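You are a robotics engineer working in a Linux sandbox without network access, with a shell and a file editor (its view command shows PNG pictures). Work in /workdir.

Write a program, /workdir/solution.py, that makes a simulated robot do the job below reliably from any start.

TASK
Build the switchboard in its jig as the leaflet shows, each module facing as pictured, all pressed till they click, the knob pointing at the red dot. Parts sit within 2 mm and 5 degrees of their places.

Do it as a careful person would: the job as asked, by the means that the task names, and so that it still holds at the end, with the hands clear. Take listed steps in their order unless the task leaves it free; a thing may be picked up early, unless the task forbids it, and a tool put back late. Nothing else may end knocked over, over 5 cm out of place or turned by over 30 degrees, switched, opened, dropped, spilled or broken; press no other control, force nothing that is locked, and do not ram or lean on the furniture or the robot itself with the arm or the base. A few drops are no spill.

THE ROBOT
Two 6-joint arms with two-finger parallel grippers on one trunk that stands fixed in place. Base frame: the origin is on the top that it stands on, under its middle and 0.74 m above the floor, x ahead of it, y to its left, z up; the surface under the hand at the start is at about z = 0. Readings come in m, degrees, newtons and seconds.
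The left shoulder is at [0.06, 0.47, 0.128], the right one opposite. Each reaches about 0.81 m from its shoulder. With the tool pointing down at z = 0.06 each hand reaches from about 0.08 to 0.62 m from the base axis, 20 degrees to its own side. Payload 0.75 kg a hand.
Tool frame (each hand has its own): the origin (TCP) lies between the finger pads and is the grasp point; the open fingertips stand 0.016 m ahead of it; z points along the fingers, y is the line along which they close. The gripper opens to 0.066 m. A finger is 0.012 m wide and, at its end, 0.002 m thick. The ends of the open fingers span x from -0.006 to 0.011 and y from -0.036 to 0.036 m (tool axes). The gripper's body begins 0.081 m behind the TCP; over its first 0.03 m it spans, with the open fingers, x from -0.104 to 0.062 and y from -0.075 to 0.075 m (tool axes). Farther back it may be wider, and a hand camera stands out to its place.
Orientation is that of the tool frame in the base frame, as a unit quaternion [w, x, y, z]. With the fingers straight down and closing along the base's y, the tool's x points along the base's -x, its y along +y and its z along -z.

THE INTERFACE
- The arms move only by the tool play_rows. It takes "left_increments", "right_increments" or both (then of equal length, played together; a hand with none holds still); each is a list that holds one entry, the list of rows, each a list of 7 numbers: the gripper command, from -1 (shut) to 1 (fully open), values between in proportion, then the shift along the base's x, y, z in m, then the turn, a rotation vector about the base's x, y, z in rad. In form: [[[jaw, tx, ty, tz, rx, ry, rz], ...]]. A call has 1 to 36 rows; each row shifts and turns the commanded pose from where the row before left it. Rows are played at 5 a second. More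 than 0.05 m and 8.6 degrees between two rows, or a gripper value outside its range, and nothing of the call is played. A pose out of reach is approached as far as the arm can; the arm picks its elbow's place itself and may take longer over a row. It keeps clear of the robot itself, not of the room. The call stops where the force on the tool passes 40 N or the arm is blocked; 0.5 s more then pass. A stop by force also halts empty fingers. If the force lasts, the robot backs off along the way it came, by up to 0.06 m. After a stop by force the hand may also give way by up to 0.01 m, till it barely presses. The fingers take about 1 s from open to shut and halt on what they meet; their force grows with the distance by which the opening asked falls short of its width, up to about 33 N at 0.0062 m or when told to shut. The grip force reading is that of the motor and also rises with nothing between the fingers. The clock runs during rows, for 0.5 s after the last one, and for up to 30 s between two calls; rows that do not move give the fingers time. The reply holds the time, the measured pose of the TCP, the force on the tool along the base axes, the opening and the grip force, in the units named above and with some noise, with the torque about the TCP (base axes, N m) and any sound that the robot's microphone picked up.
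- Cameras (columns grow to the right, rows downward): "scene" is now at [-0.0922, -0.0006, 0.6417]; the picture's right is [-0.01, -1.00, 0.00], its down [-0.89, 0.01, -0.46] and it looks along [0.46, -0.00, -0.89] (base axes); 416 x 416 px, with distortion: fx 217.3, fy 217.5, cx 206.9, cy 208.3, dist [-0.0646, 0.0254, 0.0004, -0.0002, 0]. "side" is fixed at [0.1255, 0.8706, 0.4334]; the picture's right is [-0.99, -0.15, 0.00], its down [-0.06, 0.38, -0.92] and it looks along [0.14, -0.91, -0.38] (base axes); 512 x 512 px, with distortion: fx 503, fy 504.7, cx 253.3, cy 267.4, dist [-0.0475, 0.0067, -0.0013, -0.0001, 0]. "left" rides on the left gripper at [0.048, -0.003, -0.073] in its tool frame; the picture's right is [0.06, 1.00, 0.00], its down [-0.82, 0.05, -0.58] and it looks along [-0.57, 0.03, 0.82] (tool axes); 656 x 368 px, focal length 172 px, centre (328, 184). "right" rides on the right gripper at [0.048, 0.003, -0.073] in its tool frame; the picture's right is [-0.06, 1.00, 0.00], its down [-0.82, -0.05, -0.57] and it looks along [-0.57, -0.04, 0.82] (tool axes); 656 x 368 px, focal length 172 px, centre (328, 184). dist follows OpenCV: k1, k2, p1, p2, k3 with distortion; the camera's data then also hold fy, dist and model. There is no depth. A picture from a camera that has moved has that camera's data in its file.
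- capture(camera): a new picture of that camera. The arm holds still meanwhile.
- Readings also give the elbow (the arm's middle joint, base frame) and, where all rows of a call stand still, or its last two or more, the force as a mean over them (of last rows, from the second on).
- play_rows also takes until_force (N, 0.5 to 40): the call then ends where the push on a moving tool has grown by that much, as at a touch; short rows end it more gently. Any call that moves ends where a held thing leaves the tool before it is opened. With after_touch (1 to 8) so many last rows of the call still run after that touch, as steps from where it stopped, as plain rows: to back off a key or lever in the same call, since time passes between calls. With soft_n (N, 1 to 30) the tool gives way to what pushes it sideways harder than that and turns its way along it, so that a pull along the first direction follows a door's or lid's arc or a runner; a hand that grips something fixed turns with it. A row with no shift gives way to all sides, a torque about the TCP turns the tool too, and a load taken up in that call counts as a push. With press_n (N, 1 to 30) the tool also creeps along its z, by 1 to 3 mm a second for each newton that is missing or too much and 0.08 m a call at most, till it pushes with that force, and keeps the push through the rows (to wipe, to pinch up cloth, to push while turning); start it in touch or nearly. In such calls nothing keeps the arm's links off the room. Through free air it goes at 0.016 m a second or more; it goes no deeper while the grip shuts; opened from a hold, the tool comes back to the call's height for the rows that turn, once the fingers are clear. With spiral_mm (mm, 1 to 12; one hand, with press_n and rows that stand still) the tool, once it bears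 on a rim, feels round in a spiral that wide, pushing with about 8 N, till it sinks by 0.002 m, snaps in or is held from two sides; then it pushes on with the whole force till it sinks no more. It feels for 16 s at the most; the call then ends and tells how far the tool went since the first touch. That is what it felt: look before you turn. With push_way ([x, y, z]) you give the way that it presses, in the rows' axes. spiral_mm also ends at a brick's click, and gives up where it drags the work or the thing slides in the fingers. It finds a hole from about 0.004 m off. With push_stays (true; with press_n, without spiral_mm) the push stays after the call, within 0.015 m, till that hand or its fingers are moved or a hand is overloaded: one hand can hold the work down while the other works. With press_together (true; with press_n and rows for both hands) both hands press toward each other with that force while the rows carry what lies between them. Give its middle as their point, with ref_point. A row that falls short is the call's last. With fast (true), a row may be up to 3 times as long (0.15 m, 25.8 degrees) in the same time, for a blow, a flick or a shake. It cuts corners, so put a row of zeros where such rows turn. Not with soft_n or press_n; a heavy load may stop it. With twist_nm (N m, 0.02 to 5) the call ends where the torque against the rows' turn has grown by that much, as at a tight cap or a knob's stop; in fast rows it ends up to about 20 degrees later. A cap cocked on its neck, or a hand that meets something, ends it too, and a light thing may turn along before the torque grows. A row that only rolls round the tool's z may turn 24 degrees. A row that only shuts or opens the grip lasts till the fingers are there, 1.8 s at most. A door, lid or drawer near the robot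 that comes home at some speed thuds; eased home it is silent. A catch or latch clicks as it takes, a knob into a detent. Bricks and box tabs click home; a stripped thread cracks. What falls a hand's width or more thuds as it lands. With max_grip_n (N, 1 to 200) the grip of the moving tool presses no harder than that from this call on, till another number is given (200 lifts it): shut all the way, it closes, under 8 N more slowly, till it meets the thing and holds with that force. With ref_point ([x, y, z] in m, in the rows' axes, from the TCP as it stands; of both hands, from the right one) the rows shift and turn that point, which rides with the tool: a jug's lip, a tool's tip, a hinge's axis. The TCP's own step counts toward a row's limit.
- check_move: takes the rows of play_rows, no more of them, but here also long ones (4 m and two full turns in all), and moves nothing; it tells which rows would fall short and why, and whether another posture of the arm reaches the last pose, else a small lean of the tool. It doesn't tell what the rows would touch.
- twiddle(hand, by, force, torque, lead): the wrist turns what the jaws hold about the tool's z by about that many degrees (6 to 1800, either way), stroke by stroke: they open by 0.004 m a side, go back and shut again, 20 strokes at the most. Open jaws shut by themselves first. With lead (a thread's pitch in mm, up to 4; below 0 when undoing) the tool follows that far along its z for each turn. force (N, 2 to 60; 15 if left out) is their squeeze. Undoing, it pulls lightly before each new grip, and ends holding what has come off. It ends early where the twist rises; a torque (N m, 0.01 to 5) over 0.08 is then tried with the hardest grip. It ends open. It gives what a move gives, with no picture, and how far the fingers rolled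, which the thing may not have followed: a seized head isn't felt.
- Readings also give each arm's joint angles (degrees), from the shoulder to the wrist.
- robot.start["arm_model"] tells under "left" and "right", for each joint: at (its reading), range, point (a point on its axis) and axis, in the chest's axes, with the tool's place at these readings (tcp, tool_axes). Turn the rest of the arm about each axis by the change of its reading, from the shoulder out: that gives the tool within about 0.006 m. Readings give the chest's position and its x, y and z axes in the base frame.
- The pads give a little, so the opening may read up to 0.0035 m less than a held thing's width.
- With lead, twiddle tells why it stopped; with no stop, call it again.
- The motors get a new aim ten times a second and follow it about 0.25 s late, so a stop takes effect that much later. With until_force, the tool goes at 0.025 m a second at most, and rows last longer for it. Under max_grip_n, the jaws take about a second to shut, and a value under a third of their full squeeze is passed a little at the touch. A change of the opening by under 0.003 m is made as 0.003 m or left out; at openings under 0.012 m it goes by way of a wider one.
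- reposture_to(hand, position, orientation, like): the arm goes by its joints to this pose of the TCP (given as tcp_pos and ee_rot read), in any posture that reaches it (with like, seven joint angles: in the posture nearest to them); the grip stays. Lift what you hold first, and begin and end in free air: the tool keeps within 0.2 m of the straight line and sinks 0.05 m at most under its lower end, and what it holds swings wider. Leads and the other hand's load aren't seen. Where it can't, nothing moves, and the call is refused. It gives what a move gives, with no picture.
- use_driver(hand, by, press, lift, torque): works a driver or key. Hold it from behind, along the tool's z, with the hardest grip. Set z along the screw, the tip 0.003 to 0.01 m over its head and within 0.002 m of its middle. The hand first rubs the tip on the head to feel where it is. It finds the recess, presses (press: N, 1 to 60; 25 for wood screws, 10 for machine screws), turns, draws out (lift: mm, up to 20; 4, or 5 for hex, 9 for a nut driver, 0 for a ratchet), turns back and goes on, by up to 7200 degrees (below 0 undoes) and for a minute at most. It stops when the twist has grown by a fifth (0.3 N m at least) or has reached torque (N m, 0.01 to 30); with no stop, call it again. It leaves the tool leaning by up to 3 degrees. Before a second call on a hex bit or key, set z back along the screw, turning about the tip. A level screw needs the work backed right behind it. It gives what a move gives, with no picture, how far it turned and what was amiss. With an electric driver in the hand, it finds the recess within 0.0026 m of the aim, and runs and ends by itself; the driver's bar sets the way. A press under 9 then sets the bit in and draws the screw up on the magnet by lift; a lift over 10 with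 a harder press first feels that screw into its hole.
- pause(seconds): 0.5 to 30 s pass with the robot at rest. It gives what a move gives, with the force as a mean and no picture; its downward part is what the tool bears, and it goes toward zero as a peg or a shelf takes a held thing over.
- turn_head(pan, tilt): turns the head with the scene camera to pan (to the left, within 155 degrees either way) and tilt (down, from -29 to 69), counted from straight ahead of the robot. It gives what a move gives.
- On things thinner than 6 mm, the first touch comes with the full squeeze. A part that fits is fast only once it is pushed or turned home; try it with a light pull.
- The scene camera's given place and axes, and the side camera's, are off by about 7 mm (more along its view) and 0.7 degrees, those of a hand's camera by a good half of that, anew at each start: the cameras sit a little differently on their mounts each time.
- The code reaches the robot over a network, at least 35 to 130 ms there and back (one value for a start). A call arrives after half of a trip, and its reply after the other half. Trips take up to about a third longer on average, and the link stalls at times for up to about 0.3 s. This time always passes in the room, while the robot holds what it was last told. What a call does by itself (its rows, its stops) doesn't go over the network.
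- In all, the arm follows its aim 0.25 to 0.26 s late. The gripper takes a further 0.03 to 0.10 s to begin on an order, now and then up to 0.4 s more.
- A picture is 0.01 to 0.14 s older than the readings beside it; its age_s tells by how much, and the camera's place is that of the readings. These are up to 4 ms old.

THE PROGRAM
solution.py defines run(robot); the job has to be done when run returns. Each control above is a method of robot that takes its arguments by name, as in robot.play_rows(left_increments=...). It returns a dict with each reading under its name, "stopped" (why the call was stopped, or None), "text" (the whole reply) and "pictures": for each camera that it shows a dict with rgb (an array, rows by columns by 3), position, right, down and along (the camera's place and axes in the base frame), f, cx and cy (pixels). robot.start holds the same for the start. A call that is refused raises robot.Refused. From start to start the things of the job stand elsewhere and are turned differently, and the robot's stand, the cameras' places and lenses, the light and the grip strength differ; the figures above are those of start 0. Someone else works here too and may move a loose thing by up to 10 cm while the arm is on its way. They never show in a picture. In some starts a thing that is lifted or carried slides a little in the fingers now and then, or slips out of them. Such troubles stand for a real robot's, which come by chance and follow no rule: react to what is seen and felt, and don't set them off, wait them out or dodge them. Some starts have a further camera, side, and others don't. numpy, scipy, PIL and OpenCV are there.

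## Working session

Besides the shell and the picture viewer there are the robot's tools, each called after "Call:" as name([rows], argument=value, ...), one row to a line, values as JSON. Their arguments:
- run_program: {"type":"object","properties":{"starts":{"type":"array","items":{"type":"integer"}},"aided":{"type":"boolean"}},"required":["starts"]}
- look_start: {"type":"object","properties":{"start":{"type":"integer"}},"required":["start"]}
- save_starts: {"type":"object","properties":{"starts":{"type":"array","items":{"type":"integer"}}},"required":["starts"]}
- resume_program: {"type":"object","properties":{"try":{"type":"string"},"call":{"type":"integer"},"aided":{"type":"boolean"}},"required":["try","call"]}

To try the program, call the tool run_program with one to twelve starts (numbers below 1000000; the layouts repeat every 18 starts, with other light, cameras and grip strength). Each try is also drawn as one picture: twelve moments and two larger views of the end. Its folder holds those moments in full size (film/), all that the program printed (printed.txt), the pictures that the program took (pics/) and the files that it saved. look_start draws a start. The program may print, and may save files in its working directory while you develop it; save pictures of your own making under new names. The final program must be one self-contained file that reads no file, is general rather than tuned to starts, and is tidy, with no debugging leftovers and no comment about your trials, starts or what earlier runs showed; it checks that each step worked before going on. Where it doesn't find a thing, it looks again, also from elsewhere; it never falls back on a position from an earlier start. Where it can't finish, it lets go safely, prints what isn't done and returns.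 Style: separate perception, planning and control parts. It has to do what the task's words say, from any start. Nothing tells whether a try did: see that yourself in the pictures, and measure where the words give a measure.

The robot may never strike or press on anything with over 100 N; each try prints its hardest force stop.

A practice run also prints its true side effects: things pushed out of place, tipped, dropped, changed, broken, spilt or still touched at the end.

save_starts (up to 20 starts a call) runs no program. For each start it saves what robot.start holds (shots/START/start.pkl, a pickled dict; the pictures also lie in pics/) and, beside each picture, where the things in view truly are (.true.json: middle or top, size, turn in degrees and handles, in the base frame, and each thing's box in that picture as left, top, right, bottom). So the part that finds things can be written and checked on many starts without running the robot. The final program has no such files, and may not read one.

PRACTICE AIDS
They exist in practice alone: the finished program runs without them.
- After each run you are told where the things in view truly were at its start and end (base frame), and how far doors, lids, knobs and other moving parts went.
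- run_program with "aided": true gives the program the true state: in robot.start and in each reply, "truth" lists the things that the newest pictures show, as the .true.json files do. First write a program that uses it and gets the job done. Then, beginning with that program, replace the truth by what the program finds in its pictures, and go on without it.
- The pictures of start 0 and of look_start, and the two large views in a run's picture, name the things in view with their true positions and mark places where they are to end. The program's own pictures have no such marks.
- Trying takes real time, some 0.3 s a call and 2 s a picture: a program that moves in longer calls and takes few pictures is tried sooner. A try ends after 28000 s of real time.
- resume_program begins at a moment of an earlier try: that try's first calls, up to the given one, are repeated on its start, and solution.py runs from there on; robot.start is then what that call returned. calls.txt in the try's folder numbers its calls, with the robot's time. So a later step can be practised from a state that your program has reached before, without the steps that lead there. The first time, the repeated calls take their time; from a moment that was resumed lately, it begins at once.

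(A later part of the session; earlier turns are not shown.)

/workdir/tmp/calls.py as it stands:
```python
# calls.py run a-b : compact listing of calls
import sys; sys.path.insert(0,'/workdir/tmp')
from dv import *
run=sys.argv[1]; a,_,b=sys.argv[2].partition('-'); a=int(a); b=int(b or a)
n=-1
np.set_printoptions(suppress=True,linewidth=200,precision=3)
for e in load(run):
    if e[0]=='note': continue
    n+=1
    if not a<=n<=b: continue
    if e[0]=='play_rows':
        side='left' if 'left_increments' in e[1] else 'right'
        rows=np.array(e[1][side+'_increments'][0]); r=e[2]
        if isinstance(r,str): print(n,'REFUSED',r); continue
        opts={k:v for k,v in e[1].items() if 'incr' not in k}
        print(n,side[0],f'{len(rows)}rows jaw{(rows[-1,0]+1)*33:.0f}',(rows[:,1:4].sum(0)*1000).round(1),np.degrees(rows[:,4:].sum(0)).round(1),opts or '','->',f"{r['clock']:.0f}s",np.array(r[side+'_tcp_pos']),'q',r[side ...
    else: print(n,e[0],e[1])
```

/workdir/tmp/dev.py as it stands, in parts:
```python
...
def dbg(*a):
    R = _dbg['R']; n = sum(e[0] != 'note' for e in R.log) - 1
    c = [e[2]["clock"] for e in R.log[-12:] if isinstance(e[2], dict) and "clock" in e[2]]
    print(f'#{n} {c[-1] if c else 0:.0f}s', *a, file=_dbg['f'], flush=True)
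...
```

Call:
run_program(starts=[19,21,22,24,30,31,34,35,20,23,33,25])

```text
start 19: the program ran to its end; ended at 454 s after 281 calls; force stops 1, the hardest at 40 N; side effects: none; picture: runs/025_start19/film.png
truly, at the start (base frame, m): module grid middle [0.196, 0.241, 0.005], turned 167.0 degrees; pilot light middle [0.445, -0.026, 0.011], turned -74.0 degrees; rocker switch middle [0.175, -0.074, 0.011], turned -167.0 degrees; rocker switch middle [0.185, -0.318, 0.011], turned -54.0 degrees; rocker switch middle [0.344, -0.168, 0.011], turned -36.0 degrees; fan regulator middle [0.272, -0.401, 0.019], turned 167.0 degrees; outlet module middle [0.329, -0.26, 0.015], turned -13.0 degrees; regulator knob middle [0.413, -0.182, 0.007], turned 56.0 degrees; face plate middle [0.437, 0.156, 0.005], turned 84.0 degrees; switchboard leaflet middle [0.62, 0.029, 0.133], turned -86.0 degrees
truly, at the end (base frame, m): module grid middle [0.294, 0.02, 0.04], turned -89.0 degrees; pilot light middle [0.292, 0.101, 0.043], turned -89.0 degrees; rocker switch middle [0.292, 0.078, 0.044], turned -89.0 degrees; rocker switch middle [0.405, -0.048, 0.017], turned -149.0 degrees; rocker switch middle [0.293, 0.055, 0.044], turned -90.0 degrees; fan regulator middle [0.272, -0.401, 0.019], turned 167.0 degrees; outlet module middle [0.329, -0.26, 0.015], turned -13.0 degrees; regulator knob middle [0.496, -0.213, 0.007], turned 50.0 degrees; face plate middle [0.437, 0.156, 0.005], turned 84.0 degrees
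Mishap: the left arm was stopped
Mishap: the right arm fell short
Mishap: the board is not seen clearly
Mishap: the board is not seen clearly
Mishap: the board is not seen clearly
Mishap: the board is not seen clearly
Mishap: the board is not seen clearly
Mishap: the board is not seen clearly
Mishap: the board is not seen clearly
Mishap: the board is not seen clearly
Not done: rocker, regulator, outlet, plate, knob (too many mishaps)

start 21: the program ran to its end; ended at 426 s after 260 calls; force stops 0; side effects: none; picture: runs/025_start21/film.png
truly, at the start (base frame, m): module grid middle [0.2, 0.296, 0.005], turned -65.0 degrees; pilot light middle [0.122, -0.296, 0.011], turned 3.0 degrees; rocker switch middle [0.366, -0.257, 0.011], turned -89.0 degrees; rocker switch middle [0.217, -0.415, 0.011], turned 94.0 degrees; rocker switch middle [0.211, -0.216, 0.011], turned -56.0 degrees; fan regulator middle [0.393, -0.529, 0.019], turned -63.0 degrees; outlet module middle [0.44, -0.306, 0.015], turned -18.0 degrees; regulator knob middle [0.43, -0.187, 0.007], turned 59.0 degrees; face plate middle [0.549, 0.263, 0.005], turned 4.0 degrees; switchboard leaflet middle [0.623, -0.145, 0.133], turned -95.0 degrees
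truly, at the end (base frame, m): module grid middle [0.264, -0.152, 0.032], turned -51.0 degrees; pilot light middle [0.356, 0.108, 0.016], turned -120.0 degrees; rocker switch middle [0.366, -0.257, 0.011], turned -89.0 degrees; rocker switch middle [0.217, -0.415, 0.011], turned 94.0 degrees; rocker switch middle [0.211, -0.216, 0.011], turned -56.0 degrees; fan regulator middle [0.393, -0.529, 0.019], turned -63.0 degrees; outlet module middle [0.44, -0.306, 0.015], turned -18.0 degrees; regulator knob middle [0.43, -0.187, 0.007], turned 59.0 degrees; face plate middle [0.549, 0.263, 0.005], turned 4.0 degrees; green spool middle [0.449, 0.79, 0.031], turned -180.0 degrees
Mishap: the board is not seen clearly
Mishap: the board is not seen clearly
Mishap: the board is not seen clearly
Mishap: the board is not seen clearly
Mishap: the pilot is not where it was
Mishap: the pilot is not where it was
Mishap: the board is not seen clearly
Mishap: the board is not seen clearly
Not done: pilot, rocker, rocker, rocker, regulator, outlet, plate, knob (too many mishaps)

start 22: the program ran to its end; ended at 673 s after 436 calls; force stops 0; side effects: none; picture: runs/025_start22/film.png
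truly, at the start (base frame, m): module grid middle [0.145, 0.244, 0.005], turned -19.0 degrees; pilot light middle [0.137, -0.208, 0.011], turned -85.0 degrees; rocker switch middle [0.29, -0.17, 0.011], turned -114.0 degrees; rocker switch middle [0.343, -0.444, 0.011], turned 135.0 degrees; rocker switch middle [0.425, -0.031, 0.011], turned 82.0 degrees; fan regulator middle [0.206, 0.012, 0.019], turned 76.0 degrees; outlet module middle [0.366, -0.272, 0.015], turned 111.0 degrees; regulator knob middle [0.45, -0.155, 0.007], turned -162.0 degrees; face plate middle [0.414, 0.338, 0.005], turned 59.0 degrees; switchboard leaflet middle [0.653, 0.086, 0.133], turned -85.0 degrees
truly, at the end (base frame, m): module grid middle [0.338, 0.02, 0.035], turned -90.0 degrees; pilot light middle [0.338, 0.1, 0.038], turned -90.0 degrees; rocker switch middle [0.338, 0.077, 0.039], turned -90.0 degrees; rocker switch middle [0.338, 0.031, 0.039], turned -90.0 degrees; rocker switch middle [0.338, 0.054, 0.039], turned -90.0 degrees; fan regulator middle [0.338, -0.003, 0.041], turned -90.0 degrees; outlet module middle [0.338, -0.049, 0.037], turned -90.0 degrees; regulator knob middle [0.338, -0.003, 0.059], turned -91.0 degrees; face plate middle [0.338, 0.02, 0.045], turned 90.0 degrees

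start 24: the program ran to its end; ended at 1385 s after 722 calls; force stops 0; side effects: none; picture: runs/025_start24/film.png
truly, at the start (base frame, m): module grid middle [0.231, 0.401, 0.005], turned -132.0 degrees; pilot light middle [0.03, -0.123, 0.011], turned -174.0 degrees; rocker switch middle [0.129, -0.082, 0.011], turned 111.0 degrees; rocker switch middle [0.187, -0.176, 0.011], turned -10.0 degrees; rocker switch middle [0.289, -0.159, 0.011], turned 21.0 degrees; fan regulator middle [0.404, -0.062, 0.019], turned -171.0 degrees; outlet module middle [0.343, -0.274, 0.015], turned -165.0 degrees; regulator knob middle [0.39, -0.172, 0.007], turned 109.0 degrees; face plate middle [0.459, 0.342, 0.005], turned -6.0 degrees; switchboard leaflet middle [0.584, -0.003, 0.133], turned -99.0 degrees
truly, at the end (base frame, m): module grid middle [0.288, 0.021, 0.035], turned -90.0 degrees; pilot light middle [0.03, -0.123, 0.011], turned -174.0 degrees; rocker switch middle [0.129, -0.082, 0.011], turned 111.0 degrees; rocker switch middle [0.187, -0.176, 0.011], turned -10.0 degrees; rocker switch middle [0.289, -0.159, 0.011], turned 21.0 degrees; fan regulator middle [0.404, -0.062, 0.019], turned -171.0 degrees; outlet module middle [0.343, -0.274, 0.015], turned -165.0 degrees; regulator knob middle [0.39, -0.172, 0.007], turned 109.0 degrees; face plate middle [0.459, 0.342, 0.005], turned -6.0 degrees
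Mishap: the right arm fell short
Mishap: the right arm fell short
Mishap: the right arm fell short
Mishap: the left arm fell short
Mishap: the left arm fell short
Mishap: the left arm fell short
Not done: pilot, rocker, rocker, rocker, regulator, outlet, plate, knob (the pilot was not found)

start 30: the program ran to its end; ended at 607 s after 405 calls; force stops 0; side effects: none; picture: runs/025_start30/film.png
truly, at the start (base frame, m): module grid middle [0.106, 0.272, 0.005], turned 139.0 degrees; pilot light middle [0.18, -0.197, 0.011], turned -101.0 degrees; rocker switch middle [0.145, -0.128, 0.011], turned -56.0 degrees; rocker switch middle [0.226, -0.419, 0.017], turned 58.0 degrees; rocker switch middle [0.418, -0.135, 0.011], turned 78.0 degrees; fan regulator middle [0.345, -0.384, 0.019], turned -140.0 degrees; outlet module middle [0.382, -0.234, 0.015], turned -35.0 degrees; regulator knob middle [0.442, -0.01, 0.007], turned 178.0 degrees; face plate middle [0.346, 0.325, 0.005], turned -127.0 degrees; switchboard leaflet middle [0.618, -0.094, 0.133], turned -88.0 degrees
truly, at the end (base frame, m): module grid middle [0.288, -0.029, 0.035], turned -90.0 degrees; pilot light middle [0.288, 0.051, 0.038], turned -90.0 degrees; rocker switch middle [0.288, 0.005, 0.039], turned -90.0 degrees; rocker switch middle [0.288, -0.018, 0.039], turned -91.0 degrees; rocker switch middle [0.288, 0.028, 0.039], turned -90.0 degrees; fan regulator middle [0.288, -0.052, 0.041], turned -90.0 degrees; outlet module middle [0.289, -0.098, 0.037], turned -90.0 degrees; regulator knob middle [0.288, -0.052, 0.059], turned -92.0 degrees; face plate middle [0.288, -0.029, 0.045], turned -90.0 degrees; green spool middle [0.399, 0.84, 0.031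], turned -180.0 degrees
Mishap: the grid is not held fit for seating
Mishap: the left arm fell short
Mishap: the right arm fell short
Mishap: the right arm fell short

start 31: the program ran to its end; ended at 968 s after 577 calls; force stops 0; side effects: none; picture: runs/025_start31/film.png
truly, at the start (base frame, m): module grid middle [0.151, 0.255, 0.005], turned 149.0 degrees; pilot light middle [0.463, -0.228, 0.011], turned 115.0 degrees; rocker switch middle [0.233, -0.259, 0.011], turned -33.0 degrees; rocker switch middle [0.322, -0.436, 0.011], turned 136.0 degrees; rocker switch middle [0.457, -0.103, 0.011], turned 103.0 degrees; fan regulator middle [0.287, -0.53, 0.019], turned -26.0 degrees; outlet module middle [0.339, -0.316, 0.015], turned -82.0 degrees; regulator knob middle [0.473, -0.377, 0.007], turned -23.0 degrees; face plate middle [0.502, 0.204, 0.005], turned -88.0 degrees; switchboard leaflet middle [0.611, -0.172, 0.133], turned -88.0 degrees
truly, at the end (base frame, m): module grid middle [0.337, -0.08, 0.035], turned -90.0 degrees; pilot light middle [0.338, 0.0, 0.038], turned -90.0 degrees; rocker switch middle [0.337, -0.046, 0.039], turned -90.0 degrees; rocker switch middle [0.337, -0.069, 0.039], turned -90.0 degrees; rocker switch middle [0.337, -0.023, 0.039], turned -90.0 degrees; fan regulator middle [0.337, -0.103, 0.041], turned -90.0 degrees; outlet module middle [0.337, -0.149, 0.037], turned -90.0 degrees; regulator knob middle [0.337, -0.103, 0.059], turned -91.0 degrees; face plate middle [0.337, -0.08, 0.045], turned -90.0 degrees; green spool middle [0.449, 0.79, 0.031], turned -180.0 degrees; red spool middle [0.449, 0.84, 0.031], turned 180.0 degrees; locking rod middle [0.289, 0.895, 0.021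], turned -180.0 degrees
Mishap: the pilot is not where it was
Mishap: the right arm was stopped
Mishap: the right arm fell short
Mishap: the plate is not where it was
Mishap: the plate is not where it was
Mishap: the plate is not held fit for seating

start 34: the program ran to its end; ended at 263 s after 151 calls; force stops 0; side effects: none; picture: runs/025_start34/film.png
truly, at the start (base frame, m): module grid middle [0.101, 0.167, 0.005], turned -76.0 degrees; pilot light middle [0.114, -0.153, 0.011], turned 12.0 degrees; rocker switch middle [0.142, -0.078, 0.011], turned 17.0 degrees; rocker switch middle [0.056, -0.304, 0.017], turned 104.0 degrees; rocker switch middle [0.214, -0.16, 0.011], turned -133.0 degrees; fan regulator middle [0.255, -0.292, 0.019], turned 90.0 degrees; outlet module middle [0.369, -0.166, 0.015], turned -122.0 degrees; regulator knob middle [0.371, -0.024, 0.007], turned -163.0 degrees; face plate middle [0.265, 0.311, 0.005], turned -96.0 degrees; switchboard leaflet middle [0.522, 0.152, 0.133], turned -86.0 degrees
truly, at the end (base frame, m): module grid middle [0.238, 0.02, 0.035], turned -90.0 degrees; pilot light middle [0.238, 0.101, 0.038], turned -90.0 degrees; rocker switch middle [0.142, -0.078, 0.011], turned 17.0 degrees; rocker switch middle [0.056, -0.304, 0.017], turned 104.0 degrees; rocker switch middle [0.214, -0.16, 0.011], turned -133.0 degrees; fan regulator middle [0.255, -0.292, 0.019], turned 90.0 degrees; outlet module middle [0.369, -0.166, 0.015], turned -122.0 degrees; regulator knob middle [0.371, -0.024, 0.007], turned -163.0 degrees; face plate middle [0.265, 0.311, 0.005], turned -96.0 degrees; switchboard leaflet middle [0.522, 0.152, 0.133], turned -86.0 degrees
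Mishap: the rocker cannot be taken as it lies
Mishap: the rocker cannot be taken as it lies
Mishap: the rocker cannot be taken as it lies
Mishap: the rocker cannot be taken as it lies
Mishap: the rocker cannot be taken as it lies
Mishap: the rocker cannot be taken as it lies
Mishap: the rocker cannot be taken as it lies
Mishap: the rocker cannot be taken as it lies
Not done: rocker, rocker, rocker, regulator, outlet, plate, knob (too many mishaps)

start 35: the program ran to its end; ended at 621 s after 405 calls; force stops 0; side effects: none; picture: runs/025_start35/film.png
truly, at the start (base frame, m): module grid middle [0.146, 0.301, 0.005], turned -8.0 degrees; pilot light middle [0.239, -0.223, 0.011], turned 4.0 degrees; rocker switch middle [0.227, -0.037, 0.011], turned 150.0 degrees; rocker switch middle [0.212, -0.375, 0.011], turned -88.0 degrees; rocker switch middle [0.259, -0.137, 0.011], turned 177.0 degrees; fan regulator middle [0.408, -0.363, 0.019], turned 123.0 degrees; outlet module middle [0.392, -0.247, 0.015], turned -84.0 degrees; regulator knob middle [0.33, -0.135, 0.007], turned -175.0 degrees; face plate middle [0.401, 0.403, 0.005], turned -90.0 degrees; switchboard leaflet middle [0.582, -0.069, 0.133], turned -98.0 degrees
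truly, at the end (base frame, m): module grid middle [0.338, 0.07, 0.035], turned -90.0 degrees; pilot light middle [0.338, 0.15, 0.038], turned 90.0 degrees; rocker switch middle [0.338, 0.127, 0.039], turned -90.0 degrees; rocker switch middle [0.338, 0.081, 0.039], turned -90.0 degrees; rocker switch middle [0.338, 0.104, 0.039], turned -90.0 degrees; fan regulator middle [0.338, 0.047, 0.041], turned -90.0 degrees; outlet module middle [0.338, 0.001, 0.037], turned -90.0 degrees; regulator knob middle [0.338, 0.047, 0.059], turned -89.0 degrees; face plate middle [0.338, 0.07, 0.045], turned 90.0 degrees
Mishap: the left arm was stopped

start 20: the program ran to its end; ended at 876 s after 387 calls; force stops 0; side effects: none; picture: runs/025_start20/film.png
truly, at the start (base frame, m): module grid middle [0.069, 0.174, 0.005], turned 154.0 degrees; pilot light middle [0.268, -0.388, 0.011], turned -140.0 degrees; rocker switch middle [0.083, -0.11, 0.011], turned 6.0 degrees; rocker switch middle [0.191, -0.29, 0.011], turned -50.0 degrees; rocker switch middle [0.294, -0.226, 0.011], turned 91.0 degrees; fan regulator middle [0.363, -0.273, 0.019], turned -118.0 degrees; outlet module middle [0.212, -0.143, 0.015], turned -109.0 degrees; regulator knob middle [0.357, 0.072, 0.007], turned 76.0 degrees; face plate middle [0.416, 0.39, 0.005], turned -73.0 degrees; switchboard leaflet middle [0.524, 0.012, 0.133], turned -89.0 degrees
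truly, at the end (base frame, m): module grid middle [0.069, 0.174, 0.005], turned 154.0 degrees; pilot light middle [0.268, -0.388, 0.011], turned -140.0 degrees; rocker switch middle [0.083, -0.11, 0.011], turned 6.0 degrees; rocker switch middle [0.191, -0.29, 0.011], turned -50.0 degrees; rocker switch middle [0.294, -0.226, 0.011], turned 91.0 degrees; fan regulator middle [0.363, -0.273, 0.019], turned -118.0 degrees; outlet module middle [0.212, -0.143, 0.015], turned -109.0 degrees; regulator knob middle [0.357, 0.072, 0.007], turned 76.0 degrees; face plate middle [0.416, 0.39, 0.005], turned -73.0 degrees
Mishap: the grid is not getting to its seat
Mishap: the grid is not getting to its seat
Mishap: the grid is not getting to its seat
Mishap: the grid is not getting to its seat
Mishap: the grid is not getting to its seat
Mishap: the grid is not getting to its seat
Mishap: the grid is not getting to its seat
Mishap: the grid is not getting to its seat
Not done: grid, pilot, rocker, rocker, rocker, regulator, outlet, plate, knob (too many mishaps)

start 23: the program ran to its end; ended at 1063 s after 553 calls; force stops 0; side effects: none; picture: runs/025_start23/film.png
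truly, at the start (base frame, m): module grid middle [0.097, 0.235, 0.005], turned -168.0 degrees; pilot light middle [0.21, 0.078, 0.011], turned -172.0 degrees; rocker switch middle [0.168, -0.053, 0.011], turned -122.0 degrees; rocker switch middle [0.237, -0.376, 0.011], turned 10.0 degrees; rocker switch middle [0.233, -0.103, 0.011], turned -166.0 degrees; fan regulator middle [0.351, -0.291, 0.019], turned -108.0 degrees; outlet module middle [0.388, -0.127, 0.015], turned -83.0 degrees; regulator knob middle [0.316, -0.09, 0.007], turned -91.0 degrees; face plate middle [0.401, 0.225, 0.005], turned 98.0 degrees; switchboard leaflet middle [0.604, -0.003, 0.133], turned -98.0 degrees
truly, at the end (base frame, m): module grid middle [0.287, 0.07, 0.035], turned -90.0 degrees; pilot light middle [0.287, 0.15, 0.038], turned 90.0 degrees; rocker switch middle [0.105, 0.065, 0.016], turned -165.0 degrees; rocker switch middle [0.287, 0.104, 0.039], turned -90.0 degrees; rocker switch middle [0.287, 0.127, 0.039], turned -90.0 degrees; fan regulator middle [0.351, -0.291, 0.019], turned -108.0 degrees; outlet module middle [0.388, -0.127, 0.015], turned -83.0 degrees; regulator knob middle [0.316, -0.09, 0.007], turned -91.0 degrees; face plate middle [0.401, 0.225, 0.005], turned 98.0 degrees
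Mishap: the left arm was stopped
Mishap: the left arm was stopped
Mishap: the left arm fell short
Mishap: the right arm fell short
Not done: rocker, regulator, outlet, plate, knob (the rocker was not found)

start 33: the program ran to its end; ended at 338 s after 216 calls; force stops 0; side effects: none; picture: runs/025_start33/film.png
truly, at the start (base frame, m): module grid middle [0.145, 0.102, 0.005], turned 2.0 degrees; pilot light middle [0.494, -0.355, 0.011], turned -117.0 degrees; rocker switch middle [0.175, -0.085, 0.011], turned 23.0 degrees; rocker switch middle [0.201, -0.416, 0.011], turned -134.0 degrees; rocker switch middle [0.23, -0.219, 0.011], turned -152.0 degrees; fan regulator middle [0.474, -0.482, 0.019], turned -137.0 degrees; outlet module middle [0.351, -0.374, 0.015], turned 6.0 degrees; regulator knob middle [0.439, -0.19, 0.007], turned 167.0 degrees; face plate middle [0.247, 0.329, 0.005], turned 177.0 degrees; switchboard leaflet middle [0.667, -0.156, 0.133], turned -86.0 degrees
truly, at the end (base frame, m): module grid middle [0.335, -0.08, 0.04], turned -89.0 degrees; pilot light middle [0.334, 0.0, 0.044], turned -89.0 degrees; rocker switch middle [0.23, -0.055, 0.017], turned -1.0 degrees; rocker switch middle [0.201, -0.416, 0.011], turned -134.0 degrees; rocker switch middle [0.23, -0.219, 0.011], turned -152.0 degrees; fan regulator middle [0.474, -0.482, 0.019], turned -137.0 degrees; outlet module middle [0.351, -0.374, 0.015], turned 6.0 degrees; regulator knob middle [0.439, -0.19, 0.007], turned 167.0 degrees; face plate middle [0.247, 0.329, 0.005], turned 177.0 degrees; green spool middle [0.449, 0.79, 0.031], turned -180.0 degrees
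Mishap: the board is not seen clearly
Mishap: the board is not seen clearly
Mishap: the board is not seen clearly
Mishap: the board is not seen clearly
Mishap: the board is not seen clearly
Mishap: the board is not seen clearly
Mishap: the board is not seen clearly
Mishap: the board is not seen clearly
Not done: rocker, rocker, rocker, regulator, outlet, plate, knob (too many mishaps)

start 25: the program ran to its end; ended at 873 s after 493 calls; force stops 1, the hardest at 43 N; side effects: none; picture: runs/025_start25/film.png
truly, at the start (base frame, m): module grid middle [0.17, 0.204, 0.005], turned -129.0 degrees; pilot light middle [0.377, -0.432, 0.011], turned -154.0 degrees; rocker switch middle [0.174, -0.065, 0.011], turned 14.0 degrees; rocker switch middle [0.008, -0.333, 0.011], turned -99.0 degrees; rocker switch middle [0.2, -0.181, 0.011], turned 111.0 degrees; fan regulator middle [0.212, -0.355, 0.019], turned -54.0 degrees; outlet module middle [0.31, -0.34, 0.015], turned 9.0 degrees; regulator knob middle [0.378, -0.188, 0.007], turned 84.0 degrees; face plate middle [0.47, 0.24, 0.005], turned -54.0 degrees; switchboard leaflet middle [0.586, -0.166, 0.133], turned -93.0 degrees
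truly, at the end (base frame, m): module grid middle [0.288, -0.08, 0.035], turned -90.0 degrees; pilot light middle [0.288, 0.0, 0.038], turned 90.0 degrees; rocker switch middle [0.288, -0.023, 0.039], turned -90.0 degrees; rocker switch middle [0.008, -0.333, 0.011], turned -99.0 degrees; rocker switch middle [0.288, -0.046, 0.039], turned -91.0 degrees; fan regulator middle [0.212, -0.355, 0.019], turned -54.0 degrees; outlet module middle [0.42, -0.104, 0.015], turned 32.0 degrees; regulator knob middle [0.378, -0.188, 0.007], turned 84.0 degrees; face plate middle [0.47, 0.24, 0.005], turned -54.0 degrees; green spool middle [0.399, 0.79, 0.031], turned -180.0 degrees; red spool middle [0.399, 0.84, 0.031], turned -180.0 degrees
Mishap: the right arm fell short
Mishap: the right arm fell short
Mishap: the right arm was stopped
Mishap: the right arm fell short
Mishap: the right arm fell short
Mishap: the board is not seen clearly
Mishap: the board is not seen clearly
Mishap: the board is not seen clearly
Mishap: the board is not seen clearly
Mishap: the board is not seen clearly
Mishap: the board is not seen clearly
Not done: rocker, regulator, outlet, plate, knob (too many mishaps)
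```

```bash
cd /workdir; cat > tmp/lg.sh <<'E'
#!/bin/bash
# lg.sh RUN from to [pattern to drop]
awk -v a=$2 -v b=$3 '/^#/{n=substr($1,2)+0} n>=a && n<=b' /workdir/runs/$1/dbg.txt | grep -v "${4:-XXXX}" | sed "s/<run_path>.Mishap: //; s/'_persist', '_fit', '_move', //" | cut -c1-${5:-170}
E
chmod +x tmp/lg.sh; tmp/lg.sh 025_start19 45 200 "refit\|held \|step \|jaw"; echo; tmp/lg.sh 025_start33 45 160 "refit\|held \|step \|jaw"
```

```text
#50 94s SEAT left grid
#53 103s    sight board [ 0.1  0.1 -0.3 -0.2 -0.   0.1] part in board [-1.1 -1.3 86.2  1.   0.3  0. ]
#56 106s    sight board [ 0.   0.1  0.4  0.5  0.1 -0.1] part in board [ 1.   2.1 58.1  6.7 -2.6  0.1]
#60 113s    sight board [-0.4  0.2 -0.6 -0.8 -0.1  0. ] part in board [ 1.2  0.1 30.4 -0.8  0.5 -0.1]
#61 114s   pushed [ 0.9 -0.9 -0.2 -0.1  0.2 -0.2] [ 1.5 -2.7  8.9] clicks 0 pops 0
#61 114s   let go (0.299,0.016,0.029) upright y-90 [ 1.5 -2.7  8.9]
#64 117s    laid in board [ 0.6  0.  29.6  0.2  0.4 -0. ]
#64 117s SECURED grid
#64 117s PICK left pilot (0.462,-0.045,0.009) left side y106 lean 33 w45
#73 135s PUT left pilot (0.320,0.210,0.000) upright y-120
#81 150s   let go (0.321,0.207,-0.001) upright y-120 [0.7 0.6 6.9]
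#83 154s PICK left pilot (0.321,0.207,-0.001) upright y-120 lean 0 w45
#91 168s SEAT left pilot
#93 173s    sight board [ 1.   0.2  0.3 -0.1  0.2  0.1] part in board [ -80.5   -1.5   84.    -0.8    1.  -179.8]
#96 176s    sight board [-0.3  0.1 -0.4  0.2  0.1 -0. ] part in board [-82.9  -3.1  61.8 -14.9  10.9 179. ]
#100 184s    sight board [-0.2 -0.  -0.7 -0.2 -0.8 -0. ] part in board [ -80.6   -0.5   27.2   -1.3   -0.8 -179.9]
#105 189s   pushed [ 0.4  0.1  0.8 -0.2 -0.2  0.3] [ 3.9 -5.2 21.5] clicks 1 pops 0
#105 189s   let go (0.299,0.097,0.022) upright y91 [ 3.9 -5.2 21.5]
#107 192s SECURED pilot
#107 192s PICK left rocker (0.169,-0.082,0.010) right side y-167 lean 25 w45
#115 205s PUT left rocker (0.320,0.210,0.000) upright y60
#123 219s   let go (0.322,0.209,-0.001) upright y60 [-3.6  2.5  4.8]
#125 222s PICK left rocker (0.322,0.209,-0.001) upright y60 lean 0 w45
#133 232s SEAT left rocker
#135 239s    sight board [ 0.4 -0.3  0.4 -0.2 -0.6  0. ] part in board [-58.3   1.5  87.6  -0.3  -1.1  -0.1]
#138 242s    sight board [ 0.3  0.1 -0.7 -0.1 -0.3 -0.1] part in board [-54.4   3.3  63.8   6.3   9.4   0.4]
#142 249s    sight board [-0.5 -0.3 -0.1  0.2  0.3 -0.2] part in board [-57.9   0.3  27.7   0.2   0.1   0.1]
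#147 254s   pushed [-0.2  0.3  0.4 -0.1 -0.  -0.1] [-1.   2.8 15. ] clicks 2 pops 0
#147 254s   let go (0.298,0.074,0.022) upright y-90 [-1.   2.8 15. ]
#149 257s SECURED rocker
#149 257s PICK right rocker (0.370,-0.182,0.009) right side y-36 lean 26 w45
#158 275s PUT right rocker (0.410,-0.150,0.000) upright y-60
#166 287s   let go (0.411,-0.148,0.000) upright y-60 [-3.9 -1.1  4.9]
#168 289s PICK right rocker (0.411,-0.149,0.000) upright y-60 lean 15 w45
#176 304s SEAT right rocker
#178 306s    sight board [ 0.4 -0.9 -0.6  0.2 -0.6 -0. ] part in board [-36.6  -2.8  88.4  -0.1   0.9   0.2]
#181 309s    sight board [ 0.2  0.3 -0.1 -0.1 -0.2  0. ] part in board [-33.   -3.4  64.2  -7.2   9.4   0.1]
#185 317s    sight board [-0.2 -0.3  0.1 -0.1  0.8 -0. ] part in board [-34.5   0.7  26.3   1.    0.4  -0.6]
#190 322s   pushed [-0.3 -0.2 -0.1  0.1 -0.2 -0.2] [ 2.1  3.8 20.2] clicks 1 pops 0
#190 322s   let go (0.299,0.050,0.021) upright y-90 [ 2.1  3.8 20.2]
#192 326s SECURED rocker
#192 326s PICK right rocker (0.208,-0.336,0.010) right side y-53 lean 3 w45
#200 342s PUT right rocker (0.401,-0.135,0.010) right side y120

#45 80s examine rocker [ 0.17  -0.093] 0.49
#45 80s    recognise [ 0.171 -0.095] -> rocker 1.28 (0.192,-0.083,0.010) right side y25
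#45 80s PICK left grid (0.141,0.099,0.000) upright y3 lean 0 w13
#54 96s PUT left grid (0.200,0.090,-0.001) upright y60
#62 106s   let go (0.200,0.089,-0.001) upright y60 [ 3.3 -0.7 11.3]
#64 110s PICK right grid (0.200,0.089,-0.001) upright y60 lean 15 w26
#73 125s SEAT right grid
#75 133s    sight board [ 0.  -0.  -0.3  0.1 -0.   0.2] part in board [ 0.2  0.6 89.5  0.5  0.4 -0.6]
#78 136s    sight board [ 0.1 -2.3  2.7 -0.3  3.7 -0.3] part in board [-4.7 -1.8 56.6 10.2  2.3  0.2]
#81 138s    sight board [-0.7  1.9 -2.1 -0.1 -1.6  0.2] part in board [-1.2  5.9 63.9  5.2  2.3 -0.4]
#84 140s    sight board [ 0.8 -0.3 -0.6  0.3 -0.1 -0.1] part in board [-2.2 -0.  60.5  6.   1.8 -0.2]
#88 148s    sight board [-0.4  0.8  1.5 -0.1 -0.7  0.1] part in board [ 0.7 -0.8 30.8 -1.3  0.3 -0.1]
#89 149s   pushed [-0.6 -0.6 -0.3 -0.1  0.3 -0.1] [1.4 1.3 4. ] clicks 0 pops 0
#89 149s   let go (0.338,-0.082,0.031) upright y-89 [1.4 1.3 4. ]
#92 152s    laid in board [ 0.6 -0.7 29.9  0.1  0.2  0. ]
#92 152s SECURED grid
#92 152s PICK right pilot (0.491,-0.369,0.008) left side y64 lean 26 w45
#100 165s PUT right pilot (0.440,-0.270,0.000) upright y90
#107 176s   let go (0.442,-0.269,0.001) upright y90 [ 0.  -0.1  2.8]
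#109 178s PICK right pilot (0.441,-0.269,0.001) upright y90 lean 15 w45
#117 192s SEAT right pilot
#119 196s    sight board [ 0.7 -0.6 -0.5  0.2 -0.4  0.1] part in board [-80.7   3.2  85.8   0.9  -0.4 179.6]
#122 198s    sight board [-0.1  0.2  0.4 -0.  -0.1  0. ] part in board [ -79.8   -3.3   65.   -13.7  -11.1 -178.7]
#126 206s    sight board [-0.2 -0.   0.2  0.   0.2  0. ] part in board [ -79.5   -0.4   27.    -1.3    0.1 -180. ]
#131 211s   pushed [-0.1 -0.4 -0.8 -0.1  0.1 -0. ] [ 3.4  4.4 17.6] clicks 1 pops 0
#131 211s   let go (0.337,-0.002,0.022) upright y91 [ 3.4  4.4 17.6]
#133 214s SECURED pilot
#133 214s PICK right rocker (0.192,-0.083,0.010) right side y25 lean 21 w32
#141 225s PUT right rocker (0.161,-0.045,0.010) right side y120
#149 238s   let go (0.161,-0.044,0.010) right side y120 [-0.2  1.1  7.1]
#151 242s PICK right rocker (0.161,-0.044,0.010) right side y120 lean 47 w45
#159 254s PUT right rocker (0.200,-0.150,0.000) upright y-60
```

```bash
cd /workdir && tmp/lg.sh 025_start19 200 245 "refit\|held \|step \|jaw"; echo; tmp/lg.sh 025_start33 159 190 "refit\|held \|step \|jaw"; cat tmp/ov.py | head -30; cd tmp; python3 calls.py 025_start33 128-134 | cut -c1-200;  python3 calls.py 025_start19 188-193 | cut -c1-200
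```

```text
#200 342s PUT right rocker (0.401,-0.135,0.010) right side y120
#208 358s   let go (0.407,-0.130,0.008) right side y120 [1.3 1.  9.8]
#210 361s PICK right rocker (0.407,-0.130,0.008) right side y120 lean 32 w45
#218 371s PUT right rocker (0.410,-0.120,0.000) upright y-60
#226 385s   let go (0.412,-0.116,-0.000) upright y-60 [-3.7 -3.3  6. ]
#228 387s PICK right rocker (0.412,-0.117,-0.000) upright y-60 lean 15 w45
#236 397s SEAT right rocker
#238 399s    sight board [-0.1 -0.3 -0.5  0.2 -0.3 -0. ] part in board [-1.4 -5.4 86.9  0.2 -0.4 -2. ]
#241 402s    sight board [ 0.5 -0.2  0.  -0.2 -0.2 -0.1] part in board [-12.9  -0.8  64.6  -7.1   9.3  -0.2]
#244 405s    sight board [-0.1  0.1  0.   0.1  0.1 -0. ] part in board [-10.6  -3.8  62.7  -6.8   8.9   0.2]

#159 254s PUT right rocker (0.200,-0.150,0.000) upright y-60
#167 268s   let go (0.200,-0.148,-0.001) upright y-60 [0.8 0.3 4.6]
#169 272s PICK right rocker (0.200,-0.148,-0.001) upright y-60 lean 15 w45
#177 285s SEAT right rocker
#179 288s    sight board [ 0.4  0.2 -1.   0.3 -0.4 -0. ] part in board [-55.6   0.8  90.1  -0.4  -0.3   0.2]
#182 291s    sight board [-0.1  0.   0.6  0.2 -0.2 -0.1] part in board [-57.9  -1.6  63.9  -7.    9.4  -0.2]
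#186 298s !!! MISHAP the board is not seen clearly ['seat', '_enter', '_sight_held', 'sight', '_fit_board']
#187 300s SEAT right rocker
#189 301s !!! MISHAP the board is not seen clearly ['seat', '_enter', '_sight_held', 'sight', '_fit_board']
#189 301s SEAT right rocker
# ov.py run first last [cols] : overlays of the fits noted for pictures in a range of calls
import sys; sys.path.insert(0,'/workdir/tmp')
from dv import *
run=sys.argv[1]; sel=sys.argv[2]; cols=int(sys.argv[3]) if len(sys.argv)>3 else 3; half=int(sys.argv[4]) if len(sys.argv)>4 else 110
want=set()
for w in sel.split(','):
    a,_,b=w.partition('-'); want|=set(range(int(a),int(b or a)+1))
n=-1; shots={}
for e in load(run):
    if e[0]!='note':
        n+=1
        if e[0]=='capture' and n in want: shots[n]=[e,None,[],'']
    elif e[2][0]=='fit' and n in shots: shots[n][1]=e[2][1]; shots[n][2]+=e[2][3]; shots[n][3]+=e[2][2]+' '
ims=[]
for n,(e,fr,things,tag) in shots.items():
    pic=list(unpack(e[2])['pictures'].values())[0]; v=View(pic,fr); sc=1500/cols/(2*half*1.3)
    im=np.ascontiguousarray(draw(v,[(SHAPES[k],f) for k,f in things],sc))
    c=v.project(carry(things[0][1],SHAPES[things[0][0]].centre)) if things else np.array(v.hidden.shape[::-1])/2
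    H,W=v.hidden.shape; hw=min(int(half*1.3),W//2); hh=min(half,H//2); c=np.clip(c,(hw,hh),(W-hw,H-hh))
    im=im[int((c[1]-hh)*sc):int((c[1]+hh)*sc),int((c[0]-hw)*sc):int((c[0]+hw)*sc)].copy()
    cv2.putText(im,f'{n} {tag} {[k for k,_ in things]}',(4,16),0,.55,(0,255,255),1); ims.append(im)
sheet(ims,cols)
128 r 2rows jaw0 [-2.2 -3.5 -8.8] [-1.   0.6  0. ]  -> 208s [ 0.339 -0.01   0.058] q [55.9, 33.2, 0.0, 75.3, 8.8, 60.6, 143.0] F [-0.7, -2.8, 4.6] w43.8  
129 r 2rows jaw0 [ 0.7 -2.4 -4.9] [-0.5  0.4 -0. ]  -> 209s [ 0.339 -0.01   0.058] q [55.9, 33.3, 0.0, 75.0, 8.8, 60.9, 143.0] F [-4.6, -3.4, 10.3] w43.8  
130 r 2rows jaw0 [-1.2 -2.  -5.5] [-0.7  0.4  0. ]  -> 210s [ 0.339 -0.01   0.057] q [55.9, 33.3, 0.0, 75.0, 9.0, 60.9, 143.0] F [0.4, 0.7, 14.1] w43.8  
131 r 2rows jaw0 [-2.5 -0.7 -5. ] [-0.7  0.2  0.2]  -> 211s [ 0.339 -0.009  0.056] q [55.9, 33.4, 0.0, 75.1, 9.0, 60.7, 142.9] F [3.4, 4.4, 17.6] w43.8 snap 
132 r 1rows jaw54 [ 0.  0.  0.] [ 0.  0.  0.]  -> 212s [ 0.342 -0.011  0.056] q [55.6, 33.5, 0.0, 75.1, 8.8, 60.5, 143.8] F [4.5, 4.6, 14.5] w53.0  
133 r 5rows jaw54 [  8.3   6.2  83.1] [ 4.5 -3.1 -1.5]  -> 214s [ 0.34  -0.013  0.093] q [55.8, 31.0, 0.0, 72.0, 8.1, 66.3, 144.9] F [-0.3, -0.5, -3.7] w53.8  
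134 r 8rows jaw48 [-147.5  -96.9  -28.5] [  3.6   7.5  25.3]  -> 218s [ 0.198 -0.109  0.08 ] q [59.4, 7.7, 0.0, 112.2, 23.5, 55.7, 114.6] F [2.6, 5.4, -1.9] w47.8  
188 r 2rows jaw0 [-2.5 -1.  -5.8] [-0.8  0.1  0.3]  -> 320s [ 0.281  0.059  0.06 ] q [65.6, 35.8, 0.0, 71.1, 6.3, 55.1, 151.3] F [-1.5, -3.0, 11.1] w43.8  
189 r 2rows jaw0 [ 0.9 -2.8 -6.1] [-0.7  0.5 -0.3]  -> 321s [ 0.281  0.059  0.06 ] q [65.5, 35.8, 0.0, 71.1, 6.6, 55.2, 151.3] F [-2.6, -5.0, 12.4] w43.8  
190 r 2rows jaw0 [-2.2 -1.3 -5.8] [-0.8  0.1  0.3]  -> 322s [ 0.281  0.059  0.059] q [65.6, 36.0, 0.0, 71.0, 6.2, 55.1, 151.5] F [2.1, 3.8, 20.2] w43.8 snap 
191 r 1rows jaw54 [ 0.  0.  0.] [ 0.  0.  0.]  -> 324s [ 0.281  0.059  0.06 ] q [65.6, 35.9, 0.0, 71.0, 6.1, 55.1, 151.5] F [0.3, 0.8, 0.4] w53.8  
192 r 7rows jaw54 [-0.1 -2.6 76.8] [ 1.1 -0.6 -0.5]  -> 326s [ 0.276  0.045  0.083] q [65.6, 31.8, 0.0, 73.5, 5.6, 57.3, 152.2] F [0.1, -0.7, -3.4] w53.8  
193 r 33rows jaw58 [ -86.6 -345.4  -16.2] [-34.6 -49.8 208.7]  -> 335s [ 0.192 -0.294  0.097] q [54.0, -25.8, 0.0, 141.3, -1.3, 57.0, -72.7] F [3.5, 4.7, -0.8] w57.8  
```

View /workdir/runs/025_start33/film.png

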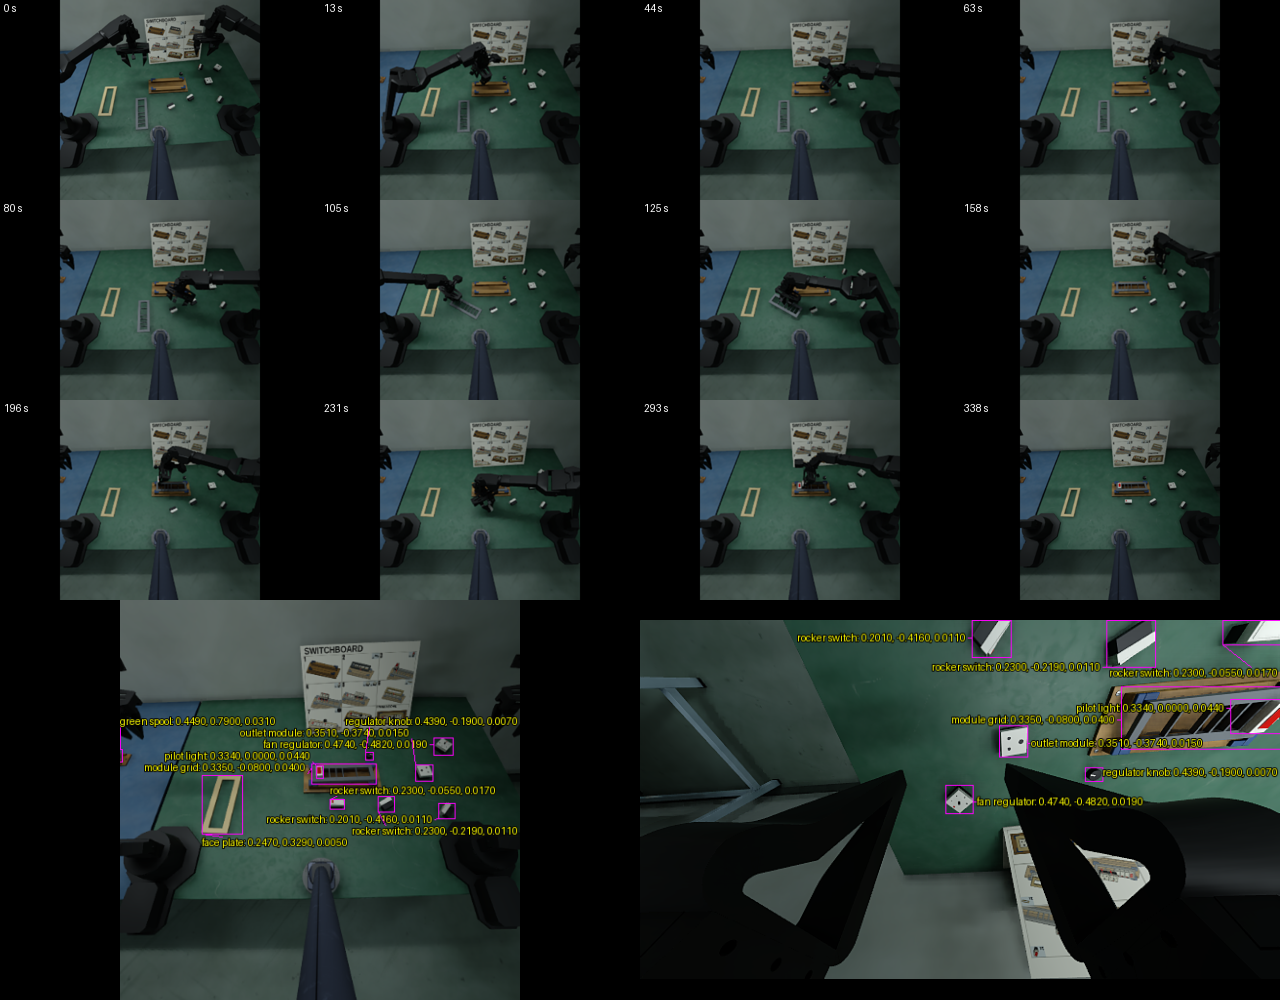

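```bash
cd /workdir && tmp/lg.sh 025_start33 177 189; tmp/lg.sh 025_start19 236 275 | head -60; cd tmp; python3 ov.py 025_start33 179,182,186,189 2 184
```

```text
#177 285s    held rocker -> 0.98 slip [-0.3 -0.2  0.  -0.1 -0.3 -0.2]
#177 285s SEAT right rocker
#179 288s    held rocker -> 0.93 slip [ 0.1 -0.   0.  -0.  -0.1 -0.2]
#179 288s    sight board [ 0.4  0.2 -1.   0.3 -0.4 -0. ] part in board [-55.6   0.8  90.1  -0.4  -0.3   0.2]
#180 289s       step 3 to z 73.0 err [-0.8  3.   2.2  0.4  0.3] [ 5.2  6.2 -0.7]
#181 291s       step 4 to z 62.0 err [-1.5  1.5  2.6  0.3  0.4] [1.2 1.2 2.2]
#182 291s    held rocker -> 0.85 slip [-0.  -0.   0.  -0.  -0.   0.1]
#182 291s    sight board [-0.1  0.   0.6  0.2 -0.2 -0.1] part in board [-57.9  -1.6  63.9  -7.    9.4  -0.2]
#183 292s       step 4 to z 55.0 err [ 0.  -2.5 -2.1 -0.3 -0.2] [2.5 0.5 1.7]
#184 293s       step 2 to z 49.5 err [-0.2 -0.1  0.4 -0.   0.1] [1.5 0.7 2.3]
#185 298s       step 20 to z 28.0 err [-0.6 -0.2  2.5  0.3  0.3] [0.5 0.9 2.3]
#186 298s    held rocker -> 0.88 slip [-0.   0.   0.  -0.  -0.1 -0. ]
#186 298s !!! MISHAP the board is not seen clearly ['seat', '_enter', '_sight_held', 'sight', '_fit_board']
#187 300s SEAT right rocker
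#189 301s    held rocker -> 0.93 slip [-0.1  0.   0.   0.  -2.7 -0.2]
#189 301s !!! MISHAP the board is not seen clearly ['seat', '_enter', '_sight_held', 'sight', '_fit_board']
#189 301s SEAT right rocker
#236 397s    held rocker -> 0.97 slip [-1.1 -0.1  0.  -0.  -0.6  0.1]
#236 397s SEAT right rocker
#238 399s    held rocker -> 0.92 slip [ 0.  -0.   0.   0.  -0.2 -0. ]
#238 399s    sight board [-0.1 -0.3 -0.5  0.2 -0.3 -0. ] part in board [-1.4 -5.4 86.9  0.2 -0.4 -2. ]
#239 401s       step 3 to z 73.0 err [-8.8 -0.7  7.1  0.1  1.4] [4.4 7.4 0.6]
#240 402s       step 5 to z 62.0 err [-2.8  2.7  2.5  0.1  0.3] [3.3 5.9 0.4]
#241 402s    held rocker -> 0.87 slip [-0.  -0.   0.   0.   0.4  0.1]
#241 402s    sight board [ 0.5 -0.2  0.  -0.2 -0.2 -0.1] part in board [-12.9  -0.8  64.6  -7.1   9.3  -0.2]
#242 404s       step 2 to z 73.0 err [ 0.5 -1.1 -9.  -0.8 -0.8] [ 3.1  6.2 -1.1]
#243 405s       step 1 to z 62.0 err [-0.4 -0.7  0.8 -0.   0.1] [ 5.7  7.3 -0.9]
#244 405s    held rocker -> 0.85 slip [ 0.  -0.   0.   0.2  0.2  0.1]
#244 405s    sight board [-0.1  0.1  0.   0.1  0.1 -0. ] part in board [-10.6  -3.8  62.7  -6.8   8.9   0.2]
#245 406s       step 4 to z 55.0 err [-3.1  0.4  5.8  0.3  0.7] [1.2 0.7 2.6]
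#246 408s       step 5 to z 49.5 err [-1.5  1.1 -3.9 -0.5 -0.3] [0.4 0.1 2.5]
#247 413s       step 20 to z 28.0 err [-0.7  1.   4.4  1.3  0.4] [-3.3 -6.7  3.5]
#248 413s    held rocker -> 0.92 slip [ 0.1  0.1  0.  -0.  -0.4 -0.2]
#248 413s    sight board [ 0.  -0.1 -0.   0.   0.5 -0.1] part in board [-12.4   0.6  32.4   1.9   0.8  -1. ]
#249 415s       step 9 to z 66.5 err [ 8.6  1.6 -1.7  1.4 -0.4] [ 0.6  0.7 -3.6]
#250 416s       step 3 to z 71.5 err [-4.1 -2.7  4.1 -0.2  1.1] [ 5.2  8.3 -0.4]
#251 418s       step 4 to z 60.5 err [-2.7  1.1  5.9  0.2  0.6] [0.9 1.1 2.8]
#252 418s    held rocker -> 0.89 slip [-0.8 -0.1  0.9  0.3 -8.2 -0.7]
#252 418s !!! MISHAP the board is not seen clearly ['seat', '_enter', '_sight_held', 'sight', '_fit_board']
#253 419s SEAT right rocker
#255 422s    held rocker -> 0.93 slip [ 0.1  0.   0.  -0.1 -0.6 -0.3]
#255 422s !!! MISHAP the board is not seen clearly ['seat', '_enter', '_sight_held', 'sight', '_fit_board']
#255 422s SEAT right rocker
#257 423s    held rocker -> 0.93 slip [-0.  -0.   0.   0.   0.4 -0.1]
#257 423s !!! MISHAP the board is not seen clearly ['seat', '_enter', '_sight_held', 'sight', '_fit_board']
#257 423s SEAT right rocker
#259 425s    held rocker -> 0.95 slip [-0.   0.   0.  -0.1 -0.  -0. ]
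#259 425s    sight board [ 5.4 -0.5  4.2 -0.7 -0.6  1.9] part in board [-7.4 -5.6 80.7 -1.   0.4 -2. ]
#260 427s       step 2 to z 73.0 err [-7.6  4.2  4.5  0.6  0.5] [ 5.3 10.3  1.5]
#261 428s       step 5 to z 62.0 err [-6.1  1.9  0.1 -0.5  0.2] [ 5.3 10.1  0.2]
#262 428s    held rocker -> 0.86 slip [-0.  -0.  -0.   0.1  0.1  0.1]
#262 428s !!! MISHAP the board is not seen clearly ['seat', '_enter', '_sight_held', 'sight', '_fit_board']
#263 430s SEAT right rocker
#265 432s    held rocker -> 0.88 slip [ 0.1  0.  -0.  -0.1 -0.5  0. ]
#265 432s !!! MISHAP the board is not seen clearly ['seat', '_enter', '_sight_held', 'sight', '_fit_board']
#265 432s SEAT right rocker
#267 434s    held rocker -> 0.93 slip [-0.  -0.   0.   0.2  0.5 -0.1]
#267 434s !!! MISHAP the board is not seen clearly ['seat', '_enter', '_sight_held', 'sight', '_fit_board']
#267 434s SEAT right rocker
#269 436s    held rocker -> 0.90 slip [ 0.   0.   0.  -0.1 -0.1  0. ]
#269 436s !!! MISHAP the board is not seen clearly ['seat', '_enter', '_sight_held', 'sight', '_fit_board']
#269 436s SEAT right rocker
#271 438s    held rocker -> 0.96 slip [-0.  -0.   0.   0.   0.1 -0. ]
#271 438s !!! MISHAP the board is not seen clearly ['seat', '_enter', '_sight_held', 'sight', '_fit_board']
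#271 438s PUT right rocker (0.410,-0.060,0.000) upright y-150
```

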